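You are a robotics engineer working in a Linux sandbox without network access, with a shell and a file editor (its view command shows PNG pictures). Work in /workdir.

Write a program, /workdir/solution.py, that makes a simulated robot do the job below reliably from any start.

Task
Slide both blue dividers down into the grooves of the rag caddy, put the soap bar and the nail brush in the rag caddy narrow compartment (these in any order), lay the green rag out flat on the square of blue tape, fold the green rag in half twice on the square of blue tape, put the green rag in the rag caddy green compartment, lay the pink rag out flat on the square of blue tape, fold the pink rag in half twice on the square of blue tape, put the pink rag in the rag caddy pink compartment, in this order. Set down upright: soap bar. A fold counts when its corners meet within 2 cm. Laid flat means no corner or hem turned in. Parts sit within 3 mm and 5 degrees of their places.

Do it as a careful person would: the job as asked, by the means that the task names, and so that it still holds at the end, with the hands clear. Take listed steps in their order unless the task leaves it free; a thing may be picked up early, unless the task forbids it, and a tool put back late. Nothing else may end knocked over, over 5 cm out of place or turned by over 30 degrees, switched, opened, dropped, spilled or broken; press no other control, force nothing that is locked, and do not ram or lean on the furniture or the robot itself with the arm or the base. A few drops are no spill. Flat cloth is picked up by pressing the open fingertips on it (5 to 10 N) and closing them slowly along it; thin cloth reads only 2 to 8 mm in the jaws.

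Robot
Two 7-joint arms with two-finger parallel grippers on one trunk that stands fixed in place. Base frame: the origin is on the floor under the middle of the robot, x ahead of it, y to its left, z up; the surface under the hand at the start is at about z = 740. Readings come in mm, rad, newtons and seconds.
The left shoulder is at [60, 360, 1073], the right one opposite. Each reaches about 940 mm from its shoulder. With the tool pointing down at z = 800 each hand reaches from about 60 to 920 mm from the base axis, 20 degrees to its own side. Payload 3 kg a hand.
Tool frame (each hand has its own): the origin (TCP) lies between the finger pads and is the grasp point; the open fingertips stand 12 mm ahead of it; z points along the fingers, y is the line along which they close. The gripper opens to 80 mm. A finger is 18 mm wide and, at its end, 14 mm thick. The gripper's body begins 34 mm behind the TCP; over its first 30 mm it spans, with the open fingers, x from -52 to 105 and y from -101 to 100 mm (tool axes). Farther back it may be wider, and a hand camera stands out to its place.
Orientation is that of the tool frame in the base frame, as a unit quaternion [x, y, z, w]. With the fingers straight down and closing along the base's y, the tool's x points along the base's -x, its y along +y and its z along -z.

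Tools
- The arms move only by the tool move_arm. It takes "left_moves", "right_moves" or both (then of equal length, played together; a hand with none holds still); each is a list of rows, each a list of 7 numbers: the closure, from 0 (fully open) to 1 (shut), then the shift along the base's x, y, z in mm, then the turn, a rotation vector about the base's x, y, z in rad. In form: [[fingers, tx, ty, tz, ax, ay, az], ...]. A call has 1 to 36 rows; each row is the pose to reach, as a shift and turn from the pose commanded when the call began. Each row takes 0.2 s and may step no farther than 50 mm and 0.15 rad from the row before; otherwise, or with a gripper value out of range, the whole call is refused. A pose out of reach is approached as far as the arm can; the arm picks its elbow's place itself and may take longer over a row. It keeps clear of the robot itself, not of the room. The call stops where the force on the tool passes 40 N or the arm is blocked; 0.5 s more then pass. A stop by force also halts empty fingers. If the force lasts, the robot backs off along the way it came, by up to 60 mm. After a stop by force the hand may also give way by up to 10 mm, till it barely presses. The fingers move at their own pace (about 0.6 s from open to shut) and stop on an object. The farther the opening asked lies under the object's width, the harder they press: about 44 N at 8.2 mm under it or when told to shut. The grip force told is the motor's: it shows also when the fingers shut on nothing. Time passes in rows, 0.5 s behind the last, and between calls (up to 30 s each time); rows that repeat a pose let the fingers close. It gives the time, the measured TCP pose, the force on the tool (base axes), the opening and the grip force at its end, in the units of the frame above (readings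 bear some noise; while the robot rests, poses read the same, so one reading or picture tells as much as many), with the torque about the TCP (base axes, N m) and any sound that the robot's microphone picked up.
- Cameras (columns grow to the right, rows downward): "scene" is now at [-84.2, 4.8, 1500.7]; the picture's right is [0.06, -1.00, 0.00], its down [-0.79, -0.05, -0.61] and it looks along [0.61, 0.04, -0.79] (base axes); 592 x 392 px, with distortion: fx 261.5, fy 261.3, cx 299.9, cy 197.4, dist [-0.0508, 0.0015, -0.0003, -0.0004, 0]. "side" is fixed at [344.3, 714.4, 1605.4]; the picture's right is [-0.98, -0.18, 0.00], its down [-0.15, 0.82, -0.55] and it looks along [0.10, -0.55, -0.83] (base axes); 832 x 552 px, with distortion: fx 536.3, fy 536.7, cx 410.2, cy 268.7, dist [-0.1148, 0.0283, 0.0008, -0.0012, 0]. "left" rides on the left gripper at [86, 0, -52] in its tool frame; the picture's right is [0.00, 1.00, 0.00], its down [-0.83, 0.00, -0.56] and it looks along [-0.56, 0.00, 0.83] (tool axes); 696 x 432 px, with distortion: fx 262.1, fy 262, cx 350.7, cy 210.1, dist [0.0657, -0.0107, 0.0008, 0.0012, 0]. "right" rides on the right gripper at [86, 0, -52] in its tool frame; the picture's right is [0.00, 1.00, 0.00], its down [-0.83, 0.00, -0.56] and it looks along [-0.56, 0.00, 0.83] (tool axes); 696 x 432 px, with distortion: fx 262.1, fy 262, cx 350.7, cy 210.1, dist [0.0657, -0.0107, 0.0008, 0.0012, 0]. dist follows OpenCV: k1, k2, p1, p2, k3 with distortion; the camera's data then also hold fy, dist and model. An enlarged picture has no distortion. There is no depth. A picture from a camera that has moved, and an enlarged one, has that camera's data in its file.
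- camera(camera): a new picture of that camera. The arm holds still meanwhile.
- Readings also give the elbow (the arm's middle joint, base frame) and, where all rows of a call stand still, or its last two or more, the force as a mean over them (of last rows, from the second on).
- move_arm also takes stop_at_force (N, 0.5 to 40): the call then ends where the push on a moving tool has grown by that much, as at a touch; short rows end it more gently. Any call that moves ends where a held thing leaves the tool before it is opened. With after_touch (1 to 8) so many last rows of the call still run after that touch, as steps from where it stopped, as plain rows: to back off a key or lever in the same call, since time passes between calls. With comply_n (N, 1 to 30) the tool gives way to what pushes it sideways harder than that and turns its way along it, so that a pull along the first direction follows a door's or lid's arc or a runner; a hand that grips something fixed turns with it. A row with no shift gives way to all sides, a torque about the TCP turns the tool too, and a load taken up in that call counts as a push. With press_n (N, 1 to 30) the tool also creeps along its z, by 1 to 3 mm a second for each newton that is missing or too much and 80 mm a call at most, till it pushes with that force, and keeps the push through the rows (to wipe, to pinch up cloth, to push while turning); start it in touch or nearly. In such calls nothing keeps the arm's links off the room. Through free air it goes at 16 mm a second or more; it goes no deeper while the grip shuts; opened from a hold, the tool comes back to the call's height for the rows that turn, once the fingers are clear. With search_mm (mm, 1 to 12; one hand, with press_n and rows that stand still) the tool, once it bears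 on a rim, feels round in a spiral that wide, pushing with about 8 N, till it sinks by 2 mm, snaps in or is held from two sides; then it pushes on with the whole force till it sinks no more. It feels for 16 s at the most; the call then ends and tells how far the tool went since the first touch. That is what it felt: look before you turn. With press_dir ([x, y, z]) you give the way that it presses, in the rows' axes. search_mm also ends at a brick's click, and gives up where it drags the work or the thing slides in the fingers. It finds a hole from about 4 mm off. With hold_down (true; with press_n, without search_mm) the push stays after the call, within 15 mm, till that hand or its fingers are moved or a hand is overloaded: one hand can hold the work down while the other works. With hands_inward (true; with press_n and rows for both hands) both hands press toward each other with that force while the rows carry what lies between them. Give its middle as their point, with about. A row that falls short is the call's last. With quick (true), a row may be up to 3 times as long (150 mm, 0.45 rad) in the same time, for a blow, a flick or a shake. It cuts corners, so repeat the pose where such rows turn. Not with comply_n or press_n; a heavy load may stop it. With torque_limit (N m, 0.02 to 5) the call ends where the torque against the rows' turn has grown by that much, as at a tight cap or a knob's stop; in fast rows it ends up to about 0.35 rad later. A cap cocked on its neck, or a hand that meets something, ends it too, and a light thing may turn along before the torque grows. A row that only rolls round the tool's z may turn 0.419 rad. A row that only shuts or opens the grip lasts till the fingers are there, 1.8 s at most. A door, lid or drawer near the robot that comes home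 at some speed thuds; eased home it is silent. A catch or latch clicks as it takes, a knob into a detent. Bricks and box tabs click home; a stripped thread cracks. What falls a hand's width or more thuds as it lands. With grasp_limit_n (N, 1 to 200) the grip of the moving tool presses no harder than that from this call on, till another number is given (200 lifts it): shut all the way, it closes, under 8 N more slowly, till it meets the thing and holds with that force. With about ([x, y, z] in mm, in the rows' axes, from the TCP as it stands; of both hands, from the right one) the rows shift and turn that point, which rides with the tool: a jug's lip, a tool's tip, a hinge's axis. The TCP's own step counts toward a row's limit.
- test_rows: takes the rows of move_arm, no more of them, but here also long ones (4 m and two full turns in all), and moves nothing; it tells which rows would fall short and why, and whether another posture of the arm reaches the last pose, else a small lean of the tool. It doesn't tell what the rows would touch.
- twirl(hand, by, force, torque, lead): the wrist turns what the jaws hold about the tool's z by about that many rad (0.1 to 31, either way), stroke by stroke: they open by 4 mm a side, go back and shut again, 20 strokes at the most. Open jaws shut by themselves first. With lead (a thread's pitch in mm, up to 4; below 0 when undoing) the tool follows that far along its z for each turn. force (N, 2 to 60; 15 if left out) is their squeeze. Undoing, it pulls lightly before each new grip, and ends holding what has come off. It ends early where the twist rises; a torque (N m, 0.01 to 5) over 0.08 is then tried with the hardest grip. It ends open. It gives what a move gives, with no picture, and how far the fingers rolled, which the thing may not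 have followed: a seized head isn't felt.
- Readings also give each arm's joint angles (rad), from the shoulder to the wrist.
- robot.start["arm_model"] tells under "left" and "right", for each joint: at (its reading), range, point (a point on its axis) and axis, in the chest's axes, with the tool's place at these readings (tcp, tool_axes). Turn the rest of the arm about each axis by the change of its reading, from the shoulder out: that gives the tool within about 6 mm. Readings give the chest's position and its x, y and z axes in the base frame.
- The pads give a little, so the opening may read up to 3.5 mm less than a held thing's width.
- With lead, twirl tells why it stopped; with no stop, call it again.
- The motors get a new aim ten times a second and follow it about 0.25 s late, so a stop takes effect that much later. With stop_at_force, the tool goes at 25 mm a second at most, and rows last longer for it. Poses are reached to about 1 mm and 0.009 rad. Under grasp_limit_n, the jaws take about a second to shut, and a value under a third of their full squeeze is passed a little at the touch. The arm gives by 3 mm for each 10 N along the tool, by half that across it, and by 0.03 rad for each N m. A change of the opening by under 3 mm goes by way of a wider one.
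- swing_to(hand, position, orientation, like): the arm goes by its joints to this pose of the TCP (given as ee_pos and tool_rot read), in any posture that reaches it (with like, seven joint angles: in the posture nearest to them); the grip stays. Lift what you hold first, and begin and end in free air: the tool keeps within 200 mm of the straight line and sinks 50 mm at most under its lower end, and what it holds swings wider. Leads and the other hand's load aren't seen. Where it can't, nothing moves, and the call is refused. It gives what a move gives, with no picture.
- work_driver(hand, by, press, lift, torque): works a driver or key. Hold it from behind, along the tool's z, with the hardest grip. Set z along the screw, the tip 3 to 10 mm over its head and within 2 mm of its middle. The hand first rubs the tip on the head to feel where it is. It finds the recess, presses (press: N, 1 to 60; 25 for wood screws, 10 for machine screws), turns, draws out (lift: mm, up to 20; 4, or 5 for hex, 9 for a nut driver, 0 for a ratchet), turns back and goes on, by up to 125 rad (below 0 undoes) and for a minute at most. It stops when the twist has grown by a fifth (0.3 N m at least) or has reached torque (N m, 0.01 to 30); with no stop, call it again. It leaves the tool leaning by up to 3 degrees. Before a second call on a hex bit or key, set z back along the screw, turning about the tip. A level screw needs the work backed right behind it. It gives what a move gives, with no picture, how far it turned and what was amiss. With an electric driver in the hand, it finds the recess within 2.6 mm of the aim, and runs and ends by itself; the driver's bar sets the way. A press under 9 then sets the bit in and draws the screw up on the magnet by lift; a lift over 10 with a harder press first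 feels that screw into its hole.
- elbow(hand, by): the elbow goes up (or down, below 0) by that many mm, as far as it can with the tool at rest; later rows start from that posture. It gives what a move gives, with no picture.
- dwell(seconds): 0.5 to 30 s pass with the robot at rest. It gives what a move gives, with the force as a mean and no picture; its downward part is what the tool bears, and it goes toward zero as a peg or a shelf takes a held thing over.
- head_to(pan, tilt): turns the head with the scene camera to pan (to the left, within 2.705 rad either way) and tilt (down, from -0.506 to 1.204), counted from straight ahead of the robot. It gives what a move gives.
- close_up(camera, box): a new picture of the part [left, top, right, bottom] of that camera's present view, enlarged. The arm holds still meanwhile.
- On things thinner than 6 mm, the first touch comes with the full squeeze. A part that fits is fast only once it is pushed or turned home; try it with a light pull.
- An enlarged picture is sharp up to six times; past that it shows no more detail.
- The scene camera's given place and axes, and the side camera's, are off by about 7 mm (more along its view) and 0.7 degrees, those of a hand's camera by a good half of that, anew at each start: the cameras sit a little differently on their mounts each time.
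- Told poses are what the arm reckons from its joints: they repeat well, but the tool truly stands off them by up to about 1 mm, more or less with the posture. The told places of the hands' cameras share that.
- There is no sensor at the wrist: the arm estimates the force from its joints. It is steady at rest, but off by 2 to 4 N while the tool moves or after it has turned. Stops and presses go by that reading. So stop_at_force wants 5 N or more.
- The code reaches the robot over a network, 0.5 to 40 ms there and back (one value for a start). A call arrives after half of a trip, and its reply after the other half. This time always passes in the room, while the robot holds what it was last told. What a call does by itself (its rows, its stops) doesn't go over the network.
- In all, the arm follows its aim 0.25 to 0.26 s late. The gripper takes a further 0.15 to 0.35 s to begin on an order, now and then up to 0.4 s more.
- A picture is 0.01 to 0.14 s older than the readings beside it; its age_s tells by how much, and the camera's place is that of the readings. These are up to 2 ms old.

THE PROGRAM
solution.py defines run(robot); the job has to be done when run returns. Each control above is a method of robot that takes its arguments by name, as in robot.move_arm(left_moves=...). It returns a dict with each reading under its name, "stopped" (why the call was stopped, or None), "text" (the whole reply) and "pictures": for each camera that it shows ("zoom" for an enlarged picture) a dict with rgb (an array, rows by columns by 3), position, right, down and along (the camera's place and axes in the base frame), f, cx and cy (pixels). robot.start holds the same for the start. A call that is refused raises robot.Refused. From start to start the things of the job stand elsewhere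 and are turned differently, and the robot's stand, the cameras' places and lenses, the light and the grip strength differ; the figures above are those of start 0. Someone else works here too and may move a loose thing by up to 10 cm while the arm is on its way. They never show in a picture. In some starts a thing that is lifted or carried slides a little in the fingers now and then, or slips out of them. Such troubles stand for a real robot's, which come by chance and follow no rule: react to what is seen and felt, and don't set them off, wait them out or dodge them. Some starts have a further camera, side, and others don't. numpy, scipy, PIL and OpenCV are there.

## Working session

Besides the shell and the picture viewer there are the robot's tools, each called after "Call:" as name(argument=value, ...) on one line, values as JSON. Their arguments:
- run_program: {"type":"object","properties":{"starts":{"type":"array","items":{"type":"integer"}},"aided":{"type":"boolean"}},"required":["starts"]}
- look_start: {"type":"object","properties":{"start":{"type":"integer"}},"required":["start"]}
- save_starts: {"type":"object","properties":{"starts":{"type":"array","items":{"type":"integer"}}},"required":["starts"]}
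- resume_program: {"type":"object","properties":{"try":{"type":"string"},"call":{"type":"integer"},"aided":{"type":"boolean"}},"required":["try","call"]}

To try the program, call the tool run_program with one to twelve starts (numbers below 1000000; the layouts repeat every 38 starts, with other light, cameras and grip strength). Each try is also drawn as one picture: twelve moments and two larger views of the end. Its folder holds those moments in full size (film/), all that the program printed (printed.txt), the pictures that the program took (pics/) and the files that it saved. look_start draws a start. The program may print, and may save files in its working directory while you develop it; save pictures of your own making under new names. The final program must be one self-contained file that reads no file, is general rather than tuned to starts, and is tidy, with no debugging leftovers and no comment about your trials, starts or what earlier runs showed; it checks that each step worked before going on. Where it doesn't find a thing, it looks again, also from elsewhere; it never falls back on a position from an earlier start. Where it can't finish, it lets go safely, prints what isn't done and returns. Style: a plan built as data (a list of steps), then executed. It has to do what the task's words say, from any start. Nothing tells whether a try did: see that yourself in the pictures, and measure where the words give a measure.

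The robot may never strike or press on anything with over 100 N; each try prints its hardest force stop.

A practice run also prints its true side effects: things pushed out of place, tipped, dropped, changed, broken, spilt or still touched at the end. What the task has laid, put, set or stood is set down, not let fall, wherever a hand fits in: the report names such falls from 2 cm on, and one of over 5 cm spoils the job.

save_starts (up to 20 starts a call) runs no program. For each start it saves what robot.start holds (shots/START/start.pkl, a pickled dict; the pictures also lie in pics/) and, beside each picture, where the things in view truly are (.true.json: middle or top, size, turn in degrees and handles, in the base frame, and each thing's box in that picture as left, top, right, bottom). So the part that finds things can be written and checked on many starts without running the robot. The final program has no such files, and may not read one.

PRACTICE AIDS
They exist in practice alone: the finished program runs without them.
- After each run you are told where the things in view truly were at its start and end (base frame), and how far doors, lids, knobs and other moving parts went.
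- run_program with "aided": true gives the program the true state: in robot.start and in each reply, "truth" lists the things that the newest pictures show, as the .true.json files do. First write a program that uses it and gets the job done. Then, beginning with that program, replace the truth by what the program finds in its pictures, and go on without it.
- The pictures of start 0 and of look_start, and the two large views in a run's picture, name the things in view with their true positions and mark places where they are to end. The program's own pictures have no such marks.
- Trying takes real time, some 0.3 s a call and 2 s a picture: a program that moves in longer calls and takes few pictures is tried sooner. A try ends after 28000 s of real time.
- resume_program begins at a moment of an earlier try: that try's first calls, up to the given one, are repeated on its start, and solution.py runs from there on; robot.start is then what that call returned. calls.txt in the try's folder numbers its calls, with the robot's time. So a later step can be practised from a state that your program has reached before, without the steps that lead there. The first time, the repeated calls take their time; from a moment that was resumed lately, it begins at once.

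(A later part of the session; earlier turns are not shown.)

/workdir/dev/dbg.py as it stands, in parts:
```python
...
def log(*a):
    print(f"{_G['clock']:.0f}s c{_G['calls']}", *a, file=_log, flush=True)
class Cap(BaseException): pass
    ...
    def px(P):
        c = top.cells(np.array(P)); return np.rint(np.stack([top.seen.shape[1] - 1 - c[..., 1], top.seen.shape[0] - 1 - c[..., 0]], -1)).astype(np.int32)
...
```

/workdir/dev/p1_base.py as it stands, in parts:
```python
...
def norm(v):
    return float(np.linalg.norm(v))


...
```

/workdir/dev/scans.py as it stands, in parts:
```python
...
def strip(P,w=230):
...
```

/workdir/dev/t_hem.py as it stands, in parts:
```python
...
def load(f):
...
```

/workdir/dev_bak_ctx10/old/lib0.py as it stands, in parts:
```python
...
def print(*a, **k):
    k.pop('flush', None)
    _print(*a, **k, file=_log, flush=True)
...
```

```bash
cd /workdir; for d in runs/112_*; do echo "== ${d#*start}"; grep -E 'FOLD1|FOLD2|STOWED|SETBACK st|pinched \[|laid|hung' $d/log.txt | sed -E 's/ c[0-9]+ / /; s/ open.*//; s/, /,/g; s/corners.*//' | awk '{k=$0; sub(/^[0-9]+s /,"",k); if ($2=="FOLD2" && last==$2) next; last=$2; print}' | cut -c1-130; done | head -230
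```

```text
== 76
452s FOLD1 miss [8.  0.1 4. ] [10.   4.1  1. ] 
478s    pinched [[-4,93,1],[-21,104,1],[-13,-111,1],[-2,-108,4]]
481s    hung [[-5,-18,34],[-18,-15,21],[-25,-16,19],[-7,-49,32]]
487s    laid [[2,44,1],[-17,23,1],[-19,15,1],[-1,19,3]]
503s FOLD2 green spread 35.8 [[0,35,1],[-19,14,1],[-21,6,1],[-3,10,3]] top 768.0
563s STOWED green spread 40.6 [[-35,-56,7],[-55,-43,7],[-43,-48,8],[-41,-24,31]] top 773.0
805s FOLD1 miss [-2.2 10.  19. ] [ 6.1 -2.9 11. ] 
835s    pinched [[-15,103,12],[-22,105,1],[-12,-93,20],[-9,-104,1]]
838s    hung [[-18,12,27],[-25,-7,21],[-20,-44,33],[-20,-23,20]]
844s    laid [[-18,32,1],[-29,23,2],[-15,26,21],[-12,18,1]]
860s FOLD2 pink spread 23.8 [[-19,16,1],[-13,2,1],[-30,7,2],[-16,10,21]] top 769.0
898s STOWED pink spread 27.0 [[-41,-72,7],[-49,-59,9],[-53,-61,11],[-46,-56,28]] top 771.0
== 77
278s FOLD1 miss [9. 4. 0.] [6. 2. 2.] 
301s    pinched [[3,103,3],[-1,102,1],[-7,-105,1],[1,-99,1]]
304s    hung [[-6,-8,20],[-9,-17,21],[-30,-39,25],[-21,-40,33]]
311s    laid [[4,36,1],[-3,28,2],[-21,21,4],[-12,27,4]]
324s FOLD2 green spread 29.3 [[1,14,1],[-6,6,2],[-24,-1,4],[-15,5,4]] top 764.0
357s STOWED green spread 30.9 [[35,81,8],[48,70,8],[36,72,10],[56,59,13]] top 780.0
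587s FOLD1 miss [11.  -2.2  2. ] [ 7.9 -4.1  1. ] 
621s    pinched [[3,99,4],[-1,101,1],[-15,-106,3],[-5,-106,5]]
624s    hung [[-6,-4,22],[-6,-6,21],[-19,-23,25],[-11,-28,28]]
631s    laid [[-3,36,1],[-6,26,3],[-11,19,4],[-3,17,8]]
646s FOLD2 pink spread 20.2 [[-5,20,1],[-8,10,3],[-13,3,4],[-5,1,8]] top 764.0
681s STOWED pink spread 10.8 [[43,61,7],[46,62,8],[48,57,12],[50,65,14]] top 765.0
== 79
366s FOLD1 miss [8. 4. 1.] [8. 2. 2.] 
395s    pinched [[-1,104,2],[-6,103,1],[-6,-106,1],[-4,-99,2]]
398s    hung [[-12,-8,18],[-19,-7,17],[-17,-28,19],[-12,-36,32]]
405s    laid [[-8,33,1],[-19,21,2],[-12,17,3],[-7,23,4]]
420s FOLD2 green spread 16.6 [[-9,15,1],[-20,3,2],[-13,-1,3],[-8,5,4]] top 764.0
443s SETBACK stow 0.0 23.9
731s FOLD1 miss [ 4. -1.  1.] [ 5. -1.  1.] 
760s    pinched [[-2,101,3],[-3,103,1],[-2,-105,2],[0,-106,3]]
764s    hung [[-10,-1,19],[-6,-11,20],[-13,-32,23],[-6,-37,27]]
770s    laid [[-5,30,1],[-8,24,3],[-10,16,5],[-5,17,7]]
785s FOLD2 green spread 15.4 [[-4,14,1],[-7,8,3],[-9,0,5],[-4,1,7]] top 758.0
823s STOWED green spread 8.2 [[51,61,7],[54,60,8],[57,58,11],[58,65,11]] top 766.0
1064s FOLD1 miss [ 5. -1.  1.] [ 6. -3.  0.] 
1091s    pinched [[-2,102,1],[-7,105,1],[-6,-103,2],[10,-87,1]]
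1094s    hung [[-10,-3,22],[-12,-14,22],[-16,-24,21],[5,-4,48]]
1100s    laid [[-11,33,1],[-14,23,2],[-13,18,4],[12,39,1]]
== 80
248s FOLD1 miss [ 3.9  8.  14. ] [7.  3.1 1. ] 
277s    pinched [[2,104,2],[-1,100,1],[-2,-105,1],[2,-93,14]]
280s    hung [[-1,-9,22],[-6,-15,20],[-4,-30,22],[2,-42,43]]
287s    laid [[-1,33,1],[-9,24,2],[1,21,3],[7,36,16]]
300s FOLD2 green spread 24.4 [[-11,19,1],[-19,10,2],[-9,7,3],[-3,22,16]] top 766.0
322s SETBACK stow 0.0 23.9
711s FOLD1 miss [ 5. -0.  1.] [5. 1. 2.] 
742s    pinched [[-2,105,3],[-6,104,1],[-2,-103,2],[7,-97,2]]
746s    hung [[-7,-7,19],[-10,-9,20],[-11,-24,24],[5,-25,40]]
752s    laid [[-4,28,1],[-8,24,2],[-10,23,6],[5,36,3]]
767s FOLD2 green spread 20.1 [[-9,5,1],[-13,1,2],[0,13,3],[-15,0,6]] top 762.0
805s STOWED green spread 30.5 [[-55,-67,7],[-57,-65,8],[-36,-76,8],[-60,-58,15]] top 768.0
== 82
339s FOLD1 miss [ 5.  -0.9  1. ] [ 8.  -0.8  0. ] 
369s    pinched [[-5,103,1],[-10,105,1],[-8,-105,1],[-3,-105,3]]
372s    hung [[-11,-18,21],[-13,-21,20],[-25,-18,21],[-15,-25,27]]
378s    laid [[-10,30,1],[-16,23,2],[-14,16,3],[-5,18,3]]
393s FOLD2 green spread 14.7 [[-14,13,1],[-20,6,2],[-18,-1,3],[-9,1,3]] top 773.0
426s STOWED green spread 15.0 [[50,67,7],[48,56,8],[45,59,8],[53,53,9]] top 772.0
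716s FOLD1 miss [7.  2.1 5. ] [8.  2.1 2. ] 
743s    pinched [[-1,106,3],[-11,105,1],[-4,-105,4],[0,-102,8]]
747s    hung [[-9,-10,19],[-17,-11,19],[-21,-24,20],[-16,-40,27]]
753s    laid [[-5,30,1],[-12,26,4],[-8,21,6],[-4,22,11]]
766s FOLD2 pink spread 12.8 [[-7,10,1],[-14,6,4],[-10,1,6],[-6,2,11]] top 768.0
800s STOWED pink spread 24.9 [[46,66,7],[48,53,10],[53,46,14],[54,45,17]] top 784.0
== 84
401s FOLD1 miss [4.  1.1 4. ] [10.1 -5.8  2. ] 
428s    pinched [[-1,105,3],[-12,119,1],[-6,-114,1],[2,-102,4]]
431s    hung [[-21,2,23],[-38,-9,11],[-12,-30,8],[5,-32,32]]
437s    laid [[-39,47,1],[-56,31,1],[-14,9,3],[-2,21,2]]
452s FOLD2 green spread 54.9 [[-48,36,1],[-65,20,1],[-11,10,2],[-23,-2,3]] top 776.0
1074s FOLD1 miss [-0.  7. 13.] [ 7. -1.  2.] 
1099s    pinched [[1,104,8],[-9,109,7],[-6,-99,14],[-4,-106,1]]
== 87
386s FOLD1 miss [9.  0.8 3. ] [6.  0.9 2. ] 
409s    pinched [[-2,107,4],[-6,106,2],[1,-100,1],[3,-99,3]]
412s    hung [[-6,9,21],[-10,7,22],[-11,-38,31],[-6,-47,37]]
418s    laid [[-7,30,1],[-13,23,1],[-5,19,4],[-4,17,6]]
434s FOLD2 green spread 14.2 [[-10,13,1],[-16,6,1],[-8,2,4],[-7,0,6]] top 762.0
469s STOWED green spread 15.7 [[-41,-77,7],[-49,-67,7],[-48,-70,13],[-52,-68,14]] top 763.0
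903s FOLD1 miss [-21.8  -7.5   0. ] [7.9 6.2 1. ] 
936s    pinched [[2,105,1],[-6,101,1],[-16,-107,3],[3,-85,1]]
941s    hung [[-4,-9,20],[-14,-8,22],[-17,-28,21],[-2,-34,40]]
948s    laid [[-5,34,1],[-15,29,1],[-8,22,5],[7,33,3]]
964s FOLD2 pink spread 22.4 [[-9,17,1],[-19,12,1],[3,16,3],[-12,5,5]] top 769.0
1016s STOWED pink spread 27.4 [[-57,-54,7],[-46,-76,9],[-45,-70,11],[-59,-53,14]] top 776.0
== 89
286s FOLD1 miss [7. 0. 4.] [10. -4.  4.] 
312s    pinched [[1,98,7],[-13,107,5],[-26,-122,2],[-10,-110,4]]
315s    hung [[-5,19,25],[-29,19,11],[-30,-27,8],[-13,-26,25]]
322s    laid [[-18,33,1],[-42,15,1],[-27,3,1],[-8,15,2]]
337s FOLD2 green spread 34.0 [[-27,26,1],[-51,8,1],[-36,-4,1],[-17,8,2]] top 766.0
748s FOLD1 miss [10.  3.  0.] [7. 3. 1.] 
778s    pinched [[-4,108,1],[-12,109,1],[-23,-116,2],[-9,-107,1]]
781s    hung [[-11,-8,20],[-26,-19,14],[-31,-35,13],[-16,-36,27]]
787s    laid [[-8,29,2],[-23,17,3],[-21,10,5],[-8,22,2]]
803s FOLD2 green spread 23.2 [[-10,11,2],[-10,18,2],[-25,6,3],[-23,-1,5]] top 765.0
844s STOWED green spread 159.6 [[-42,-72,7],[-60,-23,12],[-90,-4,52],[-109,64,58]] top 798.0
844s SETBACK stow 80.0 24.2
== 91
293s FOLD1 miss [ 7. -1.  1.] [ 4. -8.  4.] 
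320s    pinched [[-6,105,5],[-12,120,1],[-6,-111,1],[2,-106,1]]
323s    hung [[-8,-18,24],[-16,-22,6],[-21,-29,8],[2,-36,30]]
329s    laid [[-7,32,1],[-14,12,1],[-19,4,3],[1,21,1]]
344s FOLD2 green spread 30.5 [[-15,6,1],[0,15,1],[-8,26,1],[-20,-2,3]] top 767.0
382s SETBACK stow 0.0 24.3
554s FOLD1 miss [ 5.9 -4.1  1. ] [ 3.9 -8.1  3. ] 
579s    pinched [[-4,105,3],[-15,121,1],[-19,-111,1],[-10,-106,1]]
582s    hung [[-12,19,25],[-24,17,9],[-32,-41,12],[-10,-42,31]]
588s    laid [[-32,35,2],[-44,18,1],[-30,6,1],[-10,20,1]]
603s FOLD2 green spread 34.1 [[-18,10,1],[-38,-4,1],[-52,8,1],[-40,25,2]] top 778.0
652s STOWED green spread 35.0 [[66,62,7],[54,40,7],[70,42,8],[38,54,9]] top 787.0
982s FOLD1 miss [10.   2.1  0. ] [5. 3. 1.] 
1006s    pinched [[0,104,2],[-5,102,1],[-7,-106,1],[-2,-102,1]]
1009s    hung [[-12,-5,19],[-15,-6,20],[-25,-30,33],[-24,-38,36]]
1020s    laid [[-12,28,1],[-16,25,2],[-20,25,3],[-19,22,6]]
1036s FOLD2 pink spread 10.5 [[-15,5,1],[-19,2,2],[-23,2,3],[-22,-1,6]] top 766.0
1068s STOWED pink spread 30.5 [[59,63,7],[62,32,9],[59,59,10],[53,43,12]] top 774.0
== 92
272s FOLD1 miss [9. 4. 1.] [7. 2. 3.] 
294s    pinched [[-1,106,4],[-8,105,1],[-5,-108,1],[2,-103,3]]
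298s    hung [[-4,-11,21],[-8,-21,23],[-19,-28,29],[-17,-34,34]]
304s    laid [[10,45,1],[-10,22,2],[-19,22,3],[-17,24,7]]
319s FOLD2 green spread 37.1 [[2,23,1],[-18,0,2],[-27,0,3],[-25,2,7]] top 772.0
859s FOLD1 miss [5. 0. 3.] [-9.  3.  0.] 
888s    pinched [[-6,103,3],[-15,111,1],[-7,-105,1],[-2,-105,4]]
891s    hung [[-14,-1,23],[-21,-12,8],[-12,-23,27],[-8,-28,29]]
897s    laid [[-3,37,4],[-22,12,3],[-15,19,2],[-10,19,8]]
912s FOLD2 green spread 31.4 [[-20,4,2],[-27,-3,3],[-8,22,4],[-15,4,8]] top 769.0
934s SETBACK stow 0.0 23.5
== 94
276s FOLD1 miss [ 8.  4. 10.] [-8. -3.  0.] 
308s    pinched [[0,106,1],[-8,103,1],[-15,-106,2],[-10,-101,12]]
312s    hung [[-1,0,20],[-13,-5,20],[-19,-23,20],[-13,-34,31]]
318s    laid [[-7,31,3],[-21,28,3],[-16,22,4],[-8,28,14]]
331s FOLD2 green spread 17.0 [[-10,8,3],[-24,5,3],[-19,-1,4],[-11,5,14]] top 775.0
368s STOWED green spread 21.7 [[40,63,8],[32,81,9],[43,63,11],[42,69,21]] top 775.0
368s SETBACK stow 79.6 23.8
769s FOLD1 miss [ 6. -3.  0.] [12. -9.  2.] 
798s    pinched [[3,94,4],[-5,102,1],[-15,-108,1],[-3,-96,1]]
802s    hung [[-11,-11,26],[-12,-18,22],[-19,-41,28],[-7,-27,41]]
808s    laid [[-11,38,1],[-19,25,1],[-17,16,3],[-2,29,1]]
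821s FOLD2 green spread 22.9 [[-22,8,1],[-5,12,1],[-14,21,1],[-20,-1,3]] top 774.0
858s STOWED green spread 168.0 [[107,-88,6],[56,72,7],[54,61,7],[120,-1,33]] top 798.0
858s SETBACK stow 79.9 23.8
== 95
271s FOLD1 miss [9. 3. 3.] [9. 1. 7.] 
305s    pinched [[4,102,9],[-4,101,1],[-2,-104,1],[6,-95,5]]
308s    hung [[-2,22,27],[-13,16,24],[-32,-6,22],[-21,-43,33]]
319s    laid [[-21,34,1],[-30,28,2],[-16,17,1],[-10,19,4]]
334s FOLD2 green spread 22.0 [[-28,15,1],[-23,-2,1],[-37,9,2],[-17,0,4]] top 763.0
408s STOWED green spread 22.4 [[-25,-62,7],[-29,-53,8],[-30,-72,8],[-23,-74,12]] top 784.0
604s FOLD1 miss [-12.  -2.   0.] [-6.  2.  1.] 
634s    pinched [[1,101,2],[-4,103,2],[-8,-104,4],[13,-84,1]]
637s    hung [[-4,-12,23],[-10,-12,19],[-18,-35,25],[10,-30,47]]
643s    laid [[-4,31,1],[-9,24,3],[-17,22,10],[9,41,2]]
656s FOLD2 pink spread 33.2 [[-10,9,1],[3,19,2],[-15,2,3],[-23,0,10]] top 761.0
710s STOWED pink spread 34.5 [[-51,-55,7],[-43,-62,8],[-26,-79,9],[-45,-52,14]] top 771.0
```

```bash
cd /workdir/dev; sed -n 156,175p dbg.py; cat > t_c.py <<'E'
import sys,glob,pickle,cv2,numpy as np
ims=[]
for d in sorted(glob.glob(f'../runs/{sys.argv[1]}_*')):
    last=None
    for f in sorted(glob.glob(d+'/k*_corner.pkl'),key=lambda f:int(f.split('/k')[-1].split('_')[0])):
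        v=pickle.load(open(f,'rb'))[0]; c=np.array(v['truth'][v['colour']+' rag']['own_corners'])
        if last is not None and np.abs(c-last).max()<12: continue
        last=c
        w=v['view']; p=c-w['position']; px=np.stack([p@w['right'],p@w['down']],-1)/(p@w['along'])[:,None]*w['f']+(w['cx'],w['cy'])
        im=np.ascontiguousarray(v['rgb'][...,::-1])
        for k,q in enumerate(px[np.argsort(c[:,2])]): cv2.putText(im,str(k),tuple((q+(-6,6)).astype(int).tolist()),0,0.6,(0,0,0),2)
        im=cv2.resize(im[:,130:-130],(330,330),interpolation=cv2.INTER_AREA)
        cv2.putText(im,d.split('start')[1]+' %.0f'%np.linalg.norm(c[:,None]-c[None],axis=2).max(),(4,322),0,0.7,(0,255,255),2); ims.append(im)
while len(ims)%6: ims.append(ims[0]*0)
cv2.imwrite('/tmp/m.png',np.vstack([np.hstack(ims[i:i+6]) for i in range(0,len(ims),6)]))
E
python3 t_c.py 112
```

```text
def dbg_end(job):
    for colour in MATS: dbg_spread('END', colour, job.caddy.pose, (0, MATS[colour]))
def dbg_tips(rig, tag, colour, pose):
    v = rig.look('right'); t = _G['truth'].get(colour + ' rag')
    keep([v], tag, colour=colour)
    if t:
        own = to_own(pose, np.array(t['own_corners'])) - (0, 0, TABLE)
        if tag == 'pinched': _G['order'] = np.lexsort((own[:, 0] * np.sign(-own[:, 1]), own[:, 1] < 0))
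        log('  ', tag, own[_G.get('order', range(4))].round().astype(int).tolist())
def dbg_hand(rig, hand, tag, colour=None):
    if not _G.get('shots'): return
    v = rig.look(hand)
    im = np.ascontiguousarray(v.rgb[..., ::-1].astype(np.uint8)); cv2.putText(im, tag, (4, im.shape[0] - 8), 0, 0.9, (0, 255, 255), 2)
    cv2.imwrite(dbg_name('shot'), im)
    t = _G['truth'].get(str(colour) + ' rag')
    if t: log('  ', tag, to_own(rig.state(hand)[[0, 1, 3]], np.array(t['own_corners'])).round().astype(int).tolist(), 'w', rig.width(hand), 'z', rig.place(hand)[2])
def dbg_packzoom(job, o, colour):
    c = vec(o.extent(vec(1, 0))[1] - 14, o.extent(vec(0, 1))[0] + 14, TABLE + 5)
    keep([job.rig.zoom('left', box_corners(vec(36, 36, 2), c))], 'corner', colour=colour)
```

View /tmp/m.png

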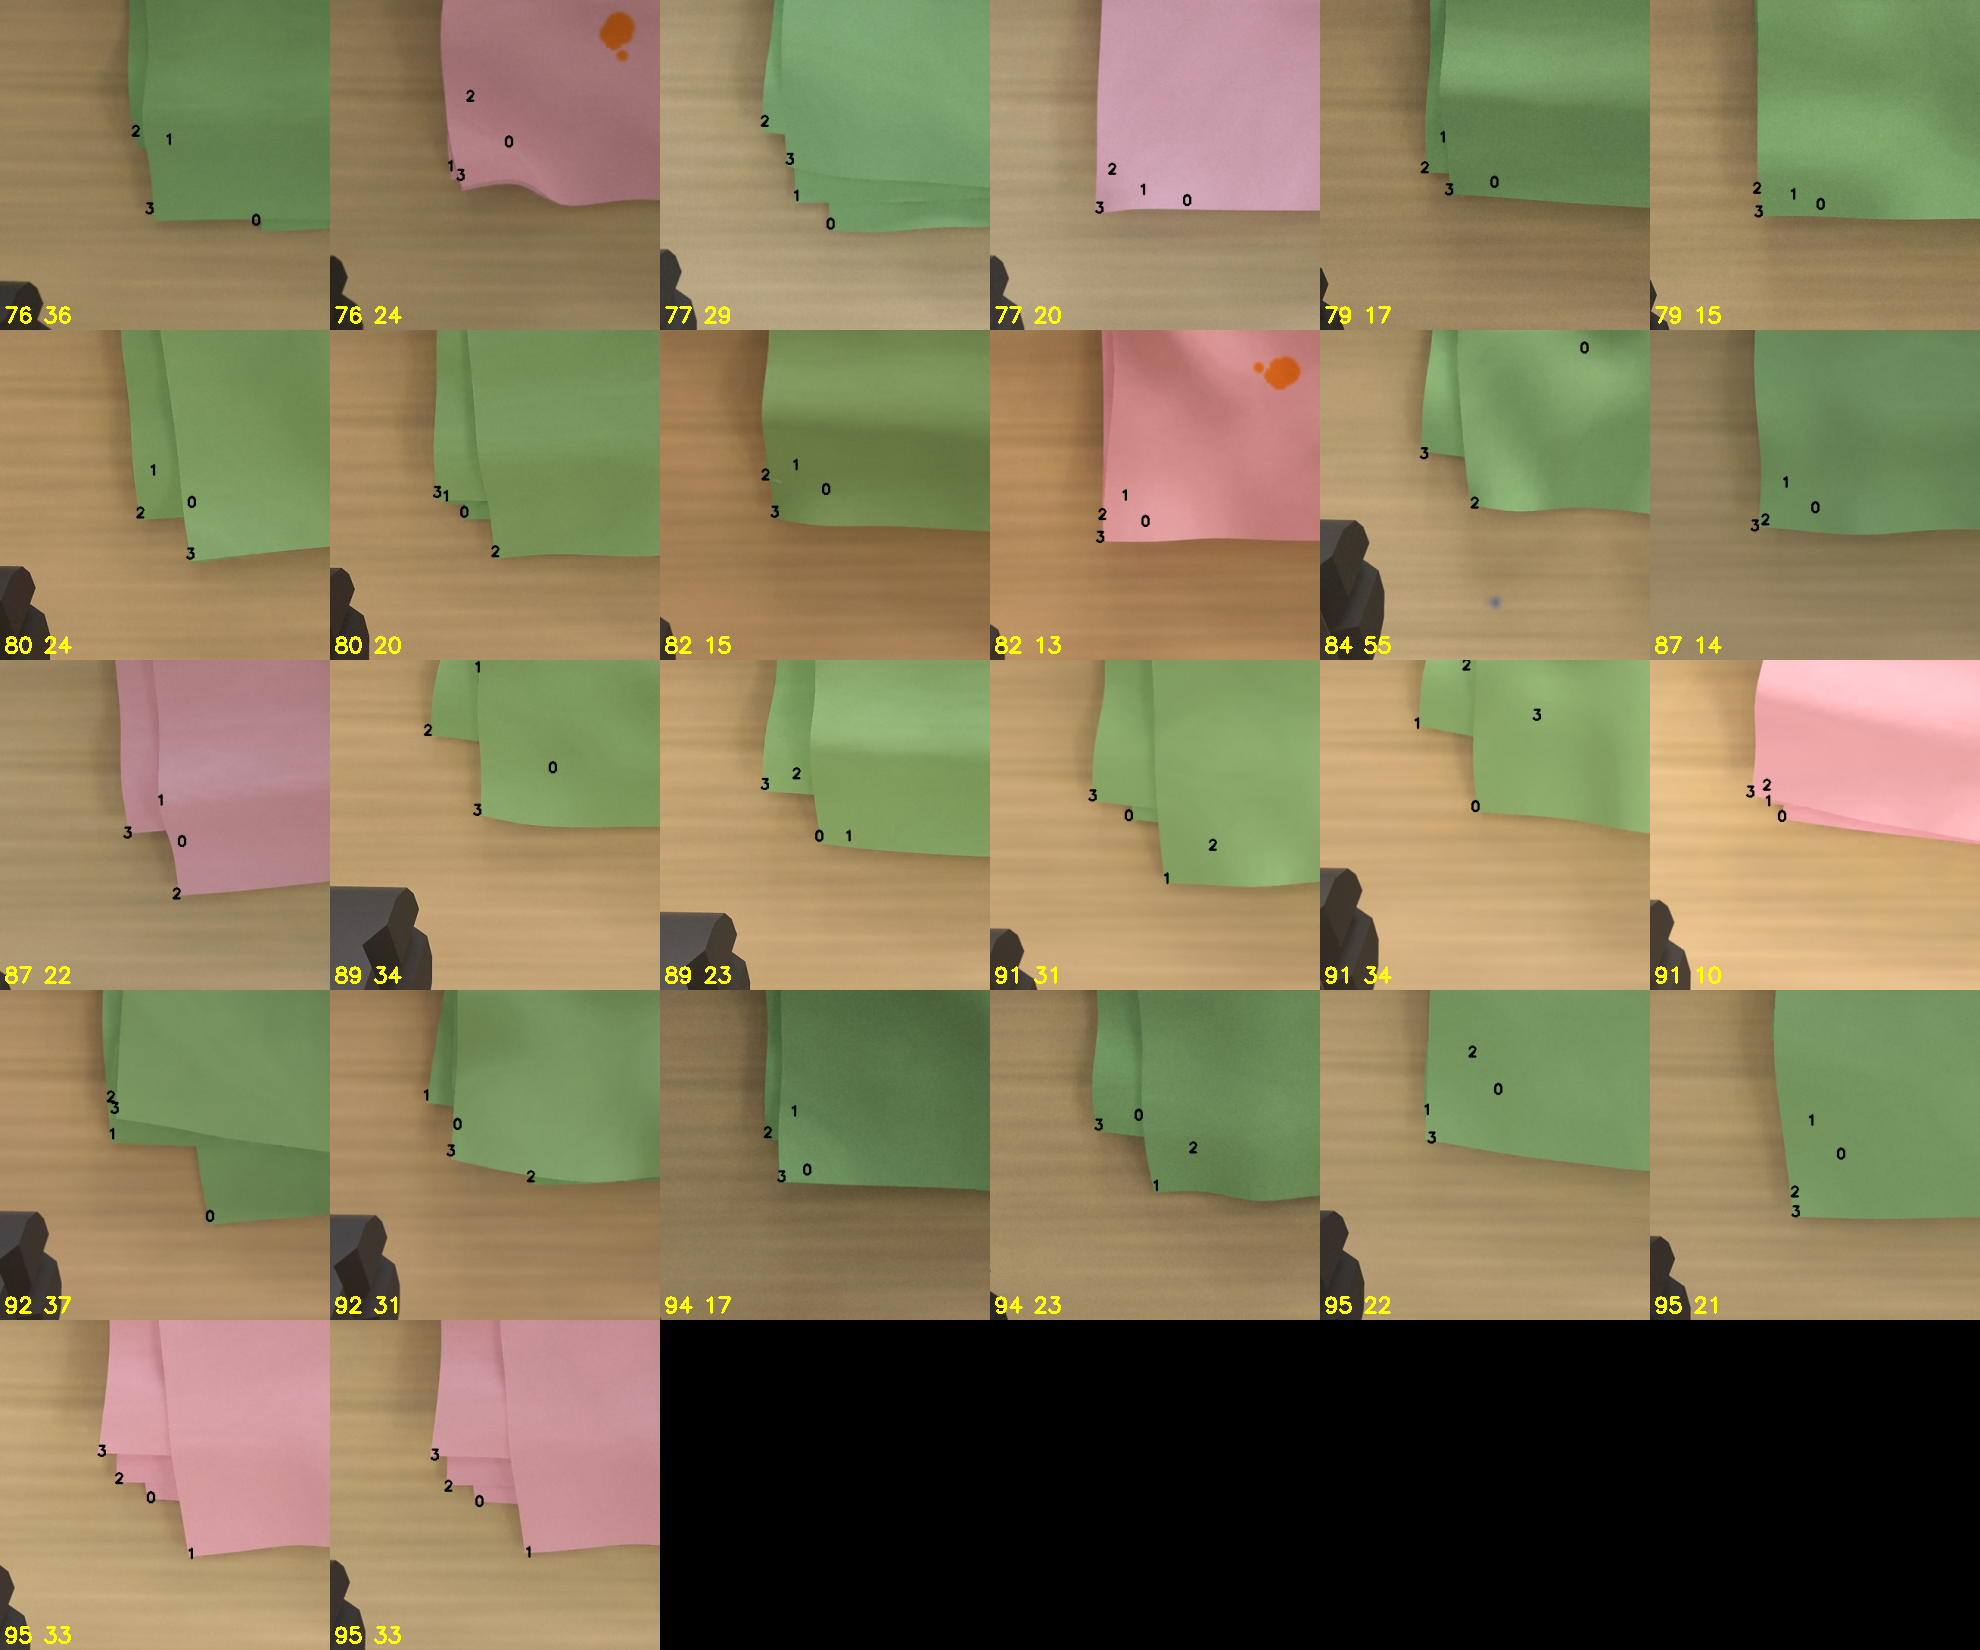

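```bash
cd /workdir; cat > dev/t_w.py <<'E'
import sys,glob,re
for d in sorted(glob.glob(f'/workdir/runs/{sys.argv[1]}_*')):
    mode='';out=''
    for l in open(d+'/log.txt'):
        if '=====' in l:
            if out: print(d.split('start')[1],out)
            mode='F2' if 'again' in l else 'ST' if 'put the' in l else ''; out=mode; continue
        if not mode: continue
        m=re.search(r' (pressed|gathered|clamped) \|',l)
        if m:
            h=re.findall(r'p\[ *\S+ +\S+ +([\d.]+) *\] y\S+ F\[ *\S+ +\S+ +([-\d.]+) *\] w([\d.]+)',l)
            out+=' '+m[1][0]+':'+'/'.join((f'{float(z)-740:.0f},{float(f):.0f}N' if m[1][0]=='p' else f'{float(f):.0f}N' if m[1][0]=='g' else w) for z,f,w in h)
        elif 'pinched [' in l and mode=='F2': out+=' y'+str([p[1] for p in eval(l.split('pinched')[1])]).replace(' ','')
        elif 'FOLD2' in l or 'STOWED' in l: out+=' => '+l.split('spread')[1].split()[0]
        elif 'STOP' in l: out+=' STOP('+l.split('STOP')[1][1:50].strip()+')'
        elif 'SETBACK' in l: out+=' SETBACK'
    if out: print(d.split('start')[1],out)
E
python3 dev/t_w.py 112 | sort -k2,2 -s
```

```text
76 F2 p:18,16N/17,14N g:13N/12N p:18,18N/17,15N g:18N/13N STOP(in row 3 (left hand): the held thing left the too) c:10.0/3.7 y[93,104,-111,-108] => 35.8
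76 F2 p:18,10N/17,11N g:10N/10N p:18,15N/17,16N g:15N/15N c:3.7/4.4 y[103,105,-93,-104] => 23.8
77 F2 p:17,13N/17,10N g:11N/8N p:16,12N/17,10N g:11N/11N c:3.1/4.0 y[103,102,-105,-99] => 29.3
77 F2 p:17,8N/17,10N g:7N/10N p:17,15N/17,11N g:12N/12N c:4.1/4.0 y[99,101,-106,-106] => 20.2
79 F2 p:17,10N/18,16N g:8N/14N p:17,12N/18,19N g:9N/19N c:3.4/6.7 y[104,103,-106,-99] => 16.6
79 F2 p:16,13N/18,20N g:12N/19N p:16,14N/18,20N g:11N/16N c:3.6/4.0 y[101,103,-105,-106] => 15.4
79 F2 p:16,12N/18,19N g:13N/18N p:17,12N/18,16N g:13N/16N c:3.4/3.6 y[102,105,-103,-87]
80 F2 p:17,8N/17,14N g:7N/13N p:17,8N/18,15N g:8N/14N c:3.4/5.2 y[104,100,-105,-93] => 24.4
80 F2 p:17,10N/18,14N g:7N/15N p:17,11N/18,16N g:11N/14N c:4.2/7.8 y[105,104,-103,-97] => 20.1
82 F2 p:17,10N/18,18N g:11N/18N p:17,14N/18,18N g:11N/20N STOP(in row 3 (left hand): the held thing left the too) c:3.4/4.8 y[103,105,-105,-105] => 14.7
82 F2 p:17,11N/18,19N g:12N/18N p:17,15N/18,19N g:13N/16N c:4.2/4.2 y[106,105,-105,-102] => 12.8
84 F2 p:16,7N/17,11N STOP(in row 1 (right hand): the held thing left the to) g:-1N/1N p:16,12N/17,13N g:10N/10N c:3.6/4.0 y[105,119,-114,-102] => 54.9 SETBACK
84 F2 p:17,10N/17,14N g:9N/13N p:16,12N/17,15N g:12N/15N STOP(in row 3 (right hand): the held thing left the to) c:3.6/4.0 y[104,109,-99,-106]
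87 F2 p:16,9N/17,13N g:7N/13N p:16,11N/17,14N g:10N/16N STOP(in row 3 (right hand): the held thing left the to) c:3.1/3.7 y[107,106,-100,-99] => 14.2
87 F2 p:17,6N/16,15N g:6N/14N p:17,11N/17,18N g:10N/16N c:2.8/3.7 y[105,101,-107,-85] => 22.4
89 F2 p:16,12N/17,15N g:12N/14N p:16,13N/17,17N g:12N/15N c:3.0/3.0 y[98,107,-122,-110] => 34.0 SETBACK
89 F2 p:16,9N/17,17N g:9N/15N p:16,12N/17,18N g:12N/17N STOP(in row 3 (right hand): the held thing left the to) c:3.4/3.4 y[108,109,-116,-107] => 23.2
91 F2 p:17,10N/18,14N g:9N/16N p:17,10N/17,16N g:13N/17N STOP(in row 3 (left hand): the held thing left the too) c:3.0/3.5 y[105,120,-111,-106] => 30.5
91 F2 p:17,12N/17,16N g:10N/13N p:17,14N/17,19N g:13N/16N STOP(in row 3 (right hand): the held thing left the to) c:3.0/3.2 y[105,121,-111,-106] => 34.1
91 F2 p:17,12N/17,13N g:9N/14N p:17,11N/17,16N g:10N/14N c:3.2/3.8 y[104,102,-106,-102] => 10.5
92 F2 p:16,8N/17,14N g:8N/14N p:17,12N/17,16N g:13N/16N STOP(in row 3 (right hand): the held thing left the to) c:3.0/3.9 y[106,105,-108,-103] => 37.1 SETBACK
92 F2 p:16,8N/17,12N g:10N/13N p:16,11N/17,13N g:11N/11N c:8.1/3.7 y[103,111,-105,-105] => 31.4
94 F2 p:17,8N/17,19N g:7N/18N p:16,12N/17,19N g:11N/19N c:4.3/5.0 y[106,103,-106,-101] => 17.0
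94 F2 p:17,13N/17,16N g:11N/19N p:17,13N/17,18N g:12N/19N c:3.6/4.0 y[94,102,-108,-96] => 22.9
95 F2 p:16,6N/17,12N g:7N/11N p:16,10N/17,13N g:8N/11N c:3.2/4.1 y[102,101,-104,-95] => 22.0
95 F2 p:16,10N/17,9N g:9N/10N p:16,12N/17,12N g:8N/11N c:3.6/4.3 y[101,103,-104,-84] => 33.2
76 ST => 35.8 c:2.4 => 34.2 c:8.5 => 40.6
76 ST => 23.8 c:7.5 => 27.0
77 ST => 29.3 c:7.7 => 30.9
77 ST => 20.2 c:4.1 => 10.8
79 ST => 16.6 c:8.0 STOP(in row 4 (left hand): the held thing left the too) SETBACK
79 ST => 15.4 c:6.3 => 8.2
80 ST => 24.4 STOP(in row 2 (left hand): the held thing left the too) c:7.8 STOP(in row 3 (left hand): the held thing left the too) SETBACK
80 ST => 20.1 c:7.3 => 30.5
82 ST => 14.7 STOP(in row 2 (left hand): the held thing left the too) c:5.0 => 15.0
82 ST => 12.8 c:7.0 => 24.9
87 ST => 14.2 c:4.0 => 15.7
87 ST => 22.4 c:1.9 => 24.2 c:6.2 => 27.4
89 ST => 23.2 c:3.1 => 159.6 SETBACK
91 ST => 30.5 c:2.2 => 26.2 c:7.3 STOP(in row 3 (left hand): the held thing left the too) SETBACK
91 ST => 34.1 c:2.7 => 33.5 c:3.5 => 35.0
91 ST => 10.5 c:8.1 => 30.5
92 ST => 31.4 c:7.8 STOP(in row 4 (left hand): the held thing left the too) SETBACK
94 ST => 17.0 c:6.1 => 21.7 SETBACK
94 ST => 22.9 c:6.8 => 168.0 SETBACK
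95 ST => 22.0 c:0.0 => 22.0 c:2.9 => 21.4 c:7.2 => 22.4
95 ST => 33.2 c:2.9 => 33.0 c:5.8 => 34.5
```

```bash
cd /workdir/dev; cat > t_p.py <<'E'
import sys,glob,pickle,cv2,numpy as np
ims=[]
for d in sorted(glob.glob(f'../runs/{sys.argv[1]}_*')):
    for f in sorted(glob.glob(d+f'/k*_{sys.argv[2]}.pkl'),key=lambda f:int(f.split('/k')[-1].split('_')[0])):
        v=pickle.load(open(f,'rb'))[0]; c=np.array(v['truth'][v['colour']+' rag']['own_corners'])
        im=np.ascontiguousarray(v['rgb'][...,::-1])
        if sys.argv[2]=='stowed':
            w=v['view']; p=c.mean(0)*0+np.array(v['truth'][v['colour']+' rag']['centre'])-w['position']; q=(np.array([p@w['right'],p@w['down']])/(p@w['along'])*w['f']+(w['cx'],w['cy']))
            im=cv2.getRectSubPix(im,(150,150),tuple(q.tolist()))
        else: im=im[40:400,170:530]
        im=cv2.resize(im,(300,300),interpolation=cv2.INTER_AREA)
        cv2.putText(im,d.split('start')[1]+' %.0f'%np.linalg.norm(c[:,None]-c[None],axis=2).max(),(4,292),0,0.7,(0,255,255),2); ims.append(im)
while len(ims)%6: ims.append(ims[0]*0)
cv2.imwrite(sys.argv[3],np.vstack([np.hstack(ims[i:i+6]) for i in range(0,len(ims),6)]))
E
python3 t_p.py 112 pinched /tmp/m.png; python3 t_p.py 112 stowed /tmp/m2.png
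```

```text
(no output)
```

View /tmp/m.png

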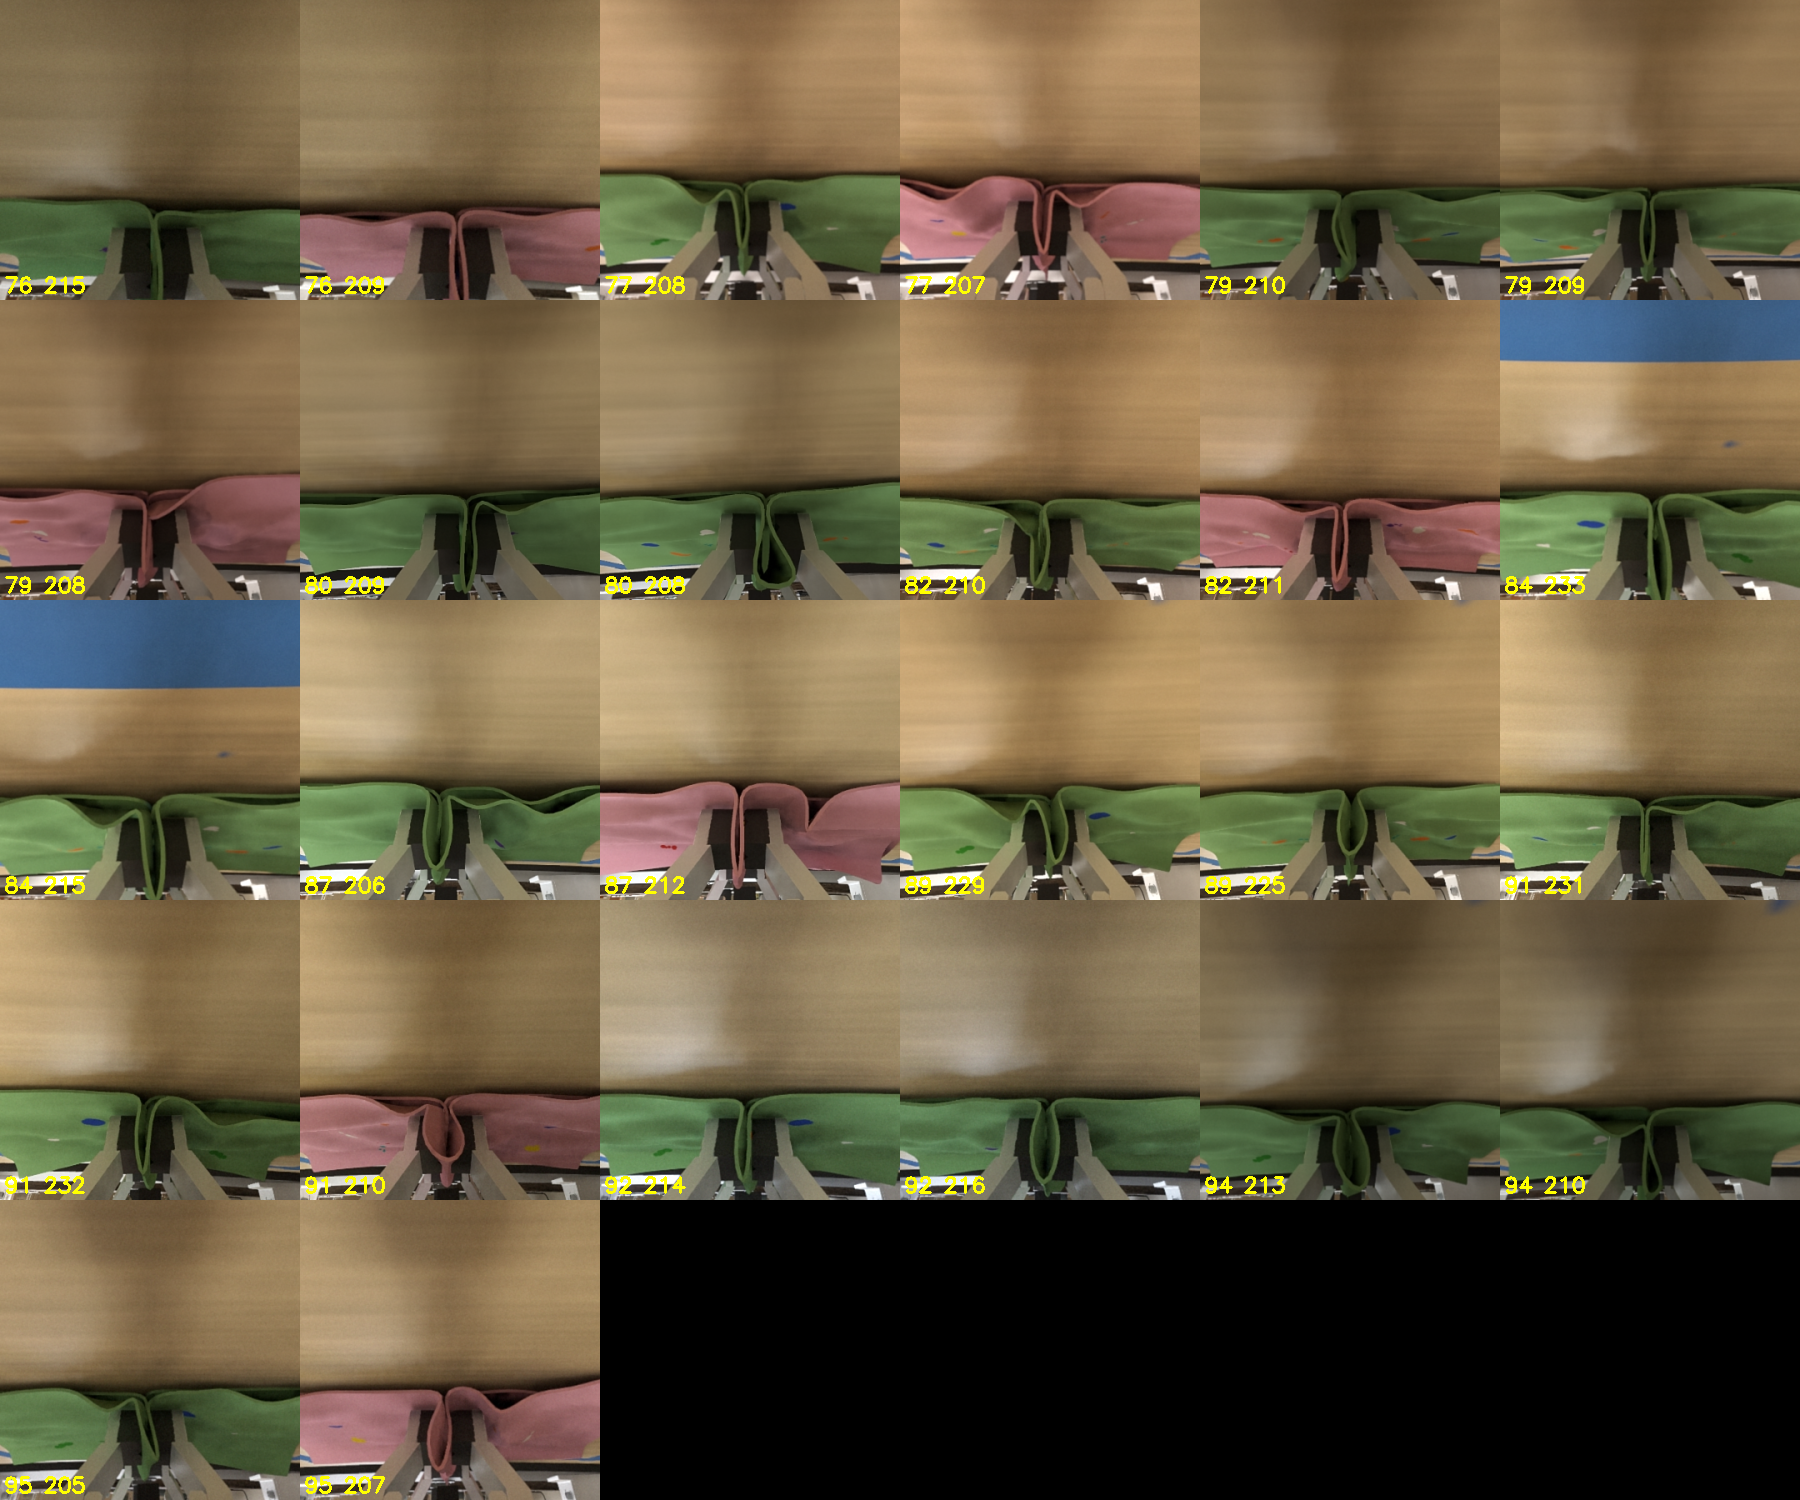

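View /tmp/m2.png

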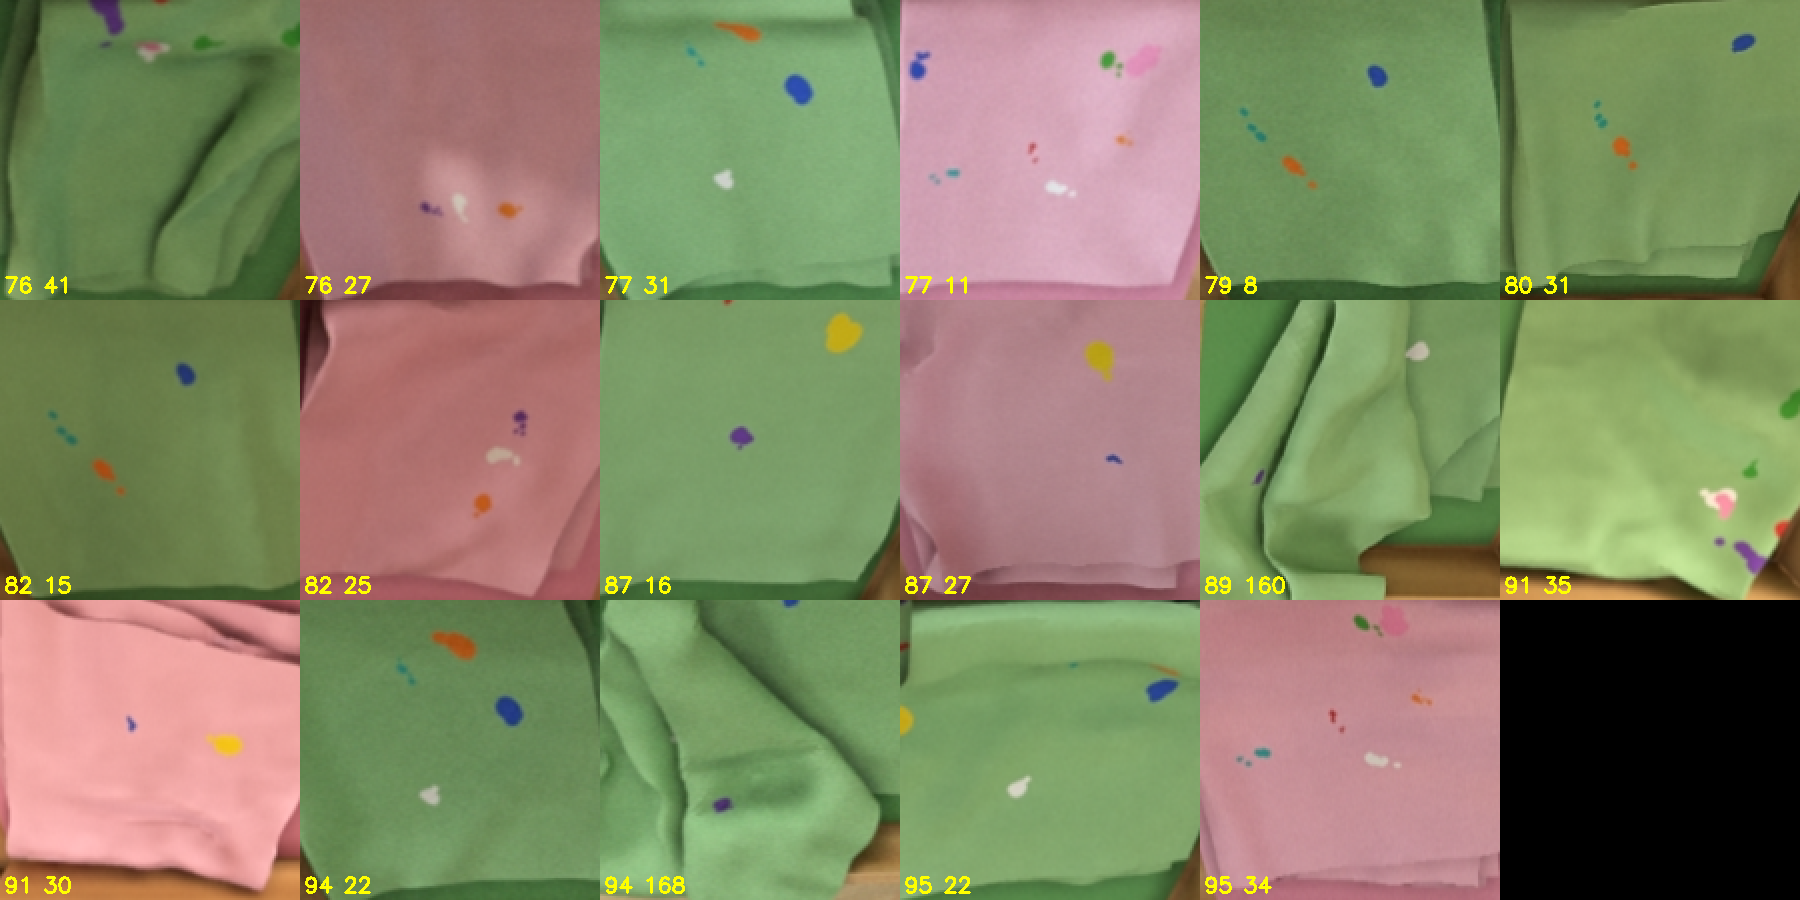

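```bash
cd /workdir/dev; cat > t_b.py <<'E'
import glob,numpy as np,pickle,cv2,re,sys
L=[np.array(eval(l.split('laid')[1]),float) for d in sorted(glob.glob('../runs/112_*')) for l in open(d+'/log.txt') if ' laid [' in l]
L=np.array(L); print('median rel', np.median(L-L.mean(1,keepdims=True),0).round(1).tolist())
def sp(A): return np.linalg.norm(A[:,:,None]-A[:,None],axis=3).max((1,2))
for fx in (0,4,7):
  for tx in (0,3):
    print('F1 fix',fx,'top dx',tx,[(dy,int((sp(L+np.array([[-fx,0,0],[0,0,0],[tx,dy,0],[tx-fx,dy,0]]))<=20).sum())) for dy in (0,3,6,9,12)], len(L))
E
python3 t_b.py; python3 tr2.py 112 | cut -c1-900
```

```text
median rel [[2.0, 8.2, -1.5], [-7.5, -1.8, -1.0], [-3.0, -7.0, 0.8], [7.0, -1.5, 1.2]]
F1 fix 0 top dx 0 [(0, 7), (3, 8), (6, 10), (9, 8), (12, 7)] 25
F1 fix 0 top dx 3 [(0, 7), (3, 9), (6, 7), (9, 7), (12, 6)] 25
F1 fix 4 top dx 0 [(0, 10), (3, 13), (6, 11), (9, 11), (12, 9)] 25
F1 fix 4 top dx 3 [(0, 8), (3, 11), (6, 11), (9, 11), (12, 9)] 25
F1 fix 7 top dx 0 [(0, 9), (3, 13), (6, 13), (9, 13), (12, 12)] 25
F1 fix 7 top dx 3 [(0, 10), (3, 13), (6, 12), (9, 12), (12, 10)] 25Traceback (most recent call last):
  File "/workdir/dev/tr2.py", line 13, in <module>
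    elif m:=re.search(r'diagonals (\S+) (\S+) measures \[(.*)\]',l): v=[float(x) for x in m[3].split()]; out+=f' d{float(m[1]):.0f}/{float(m[2]):.0f}u{max(v):.1f}@{v.index(max(v))}'
                                                                        ~~~~~^^^
ValueError: could not convert string to float: '4.1]'
```

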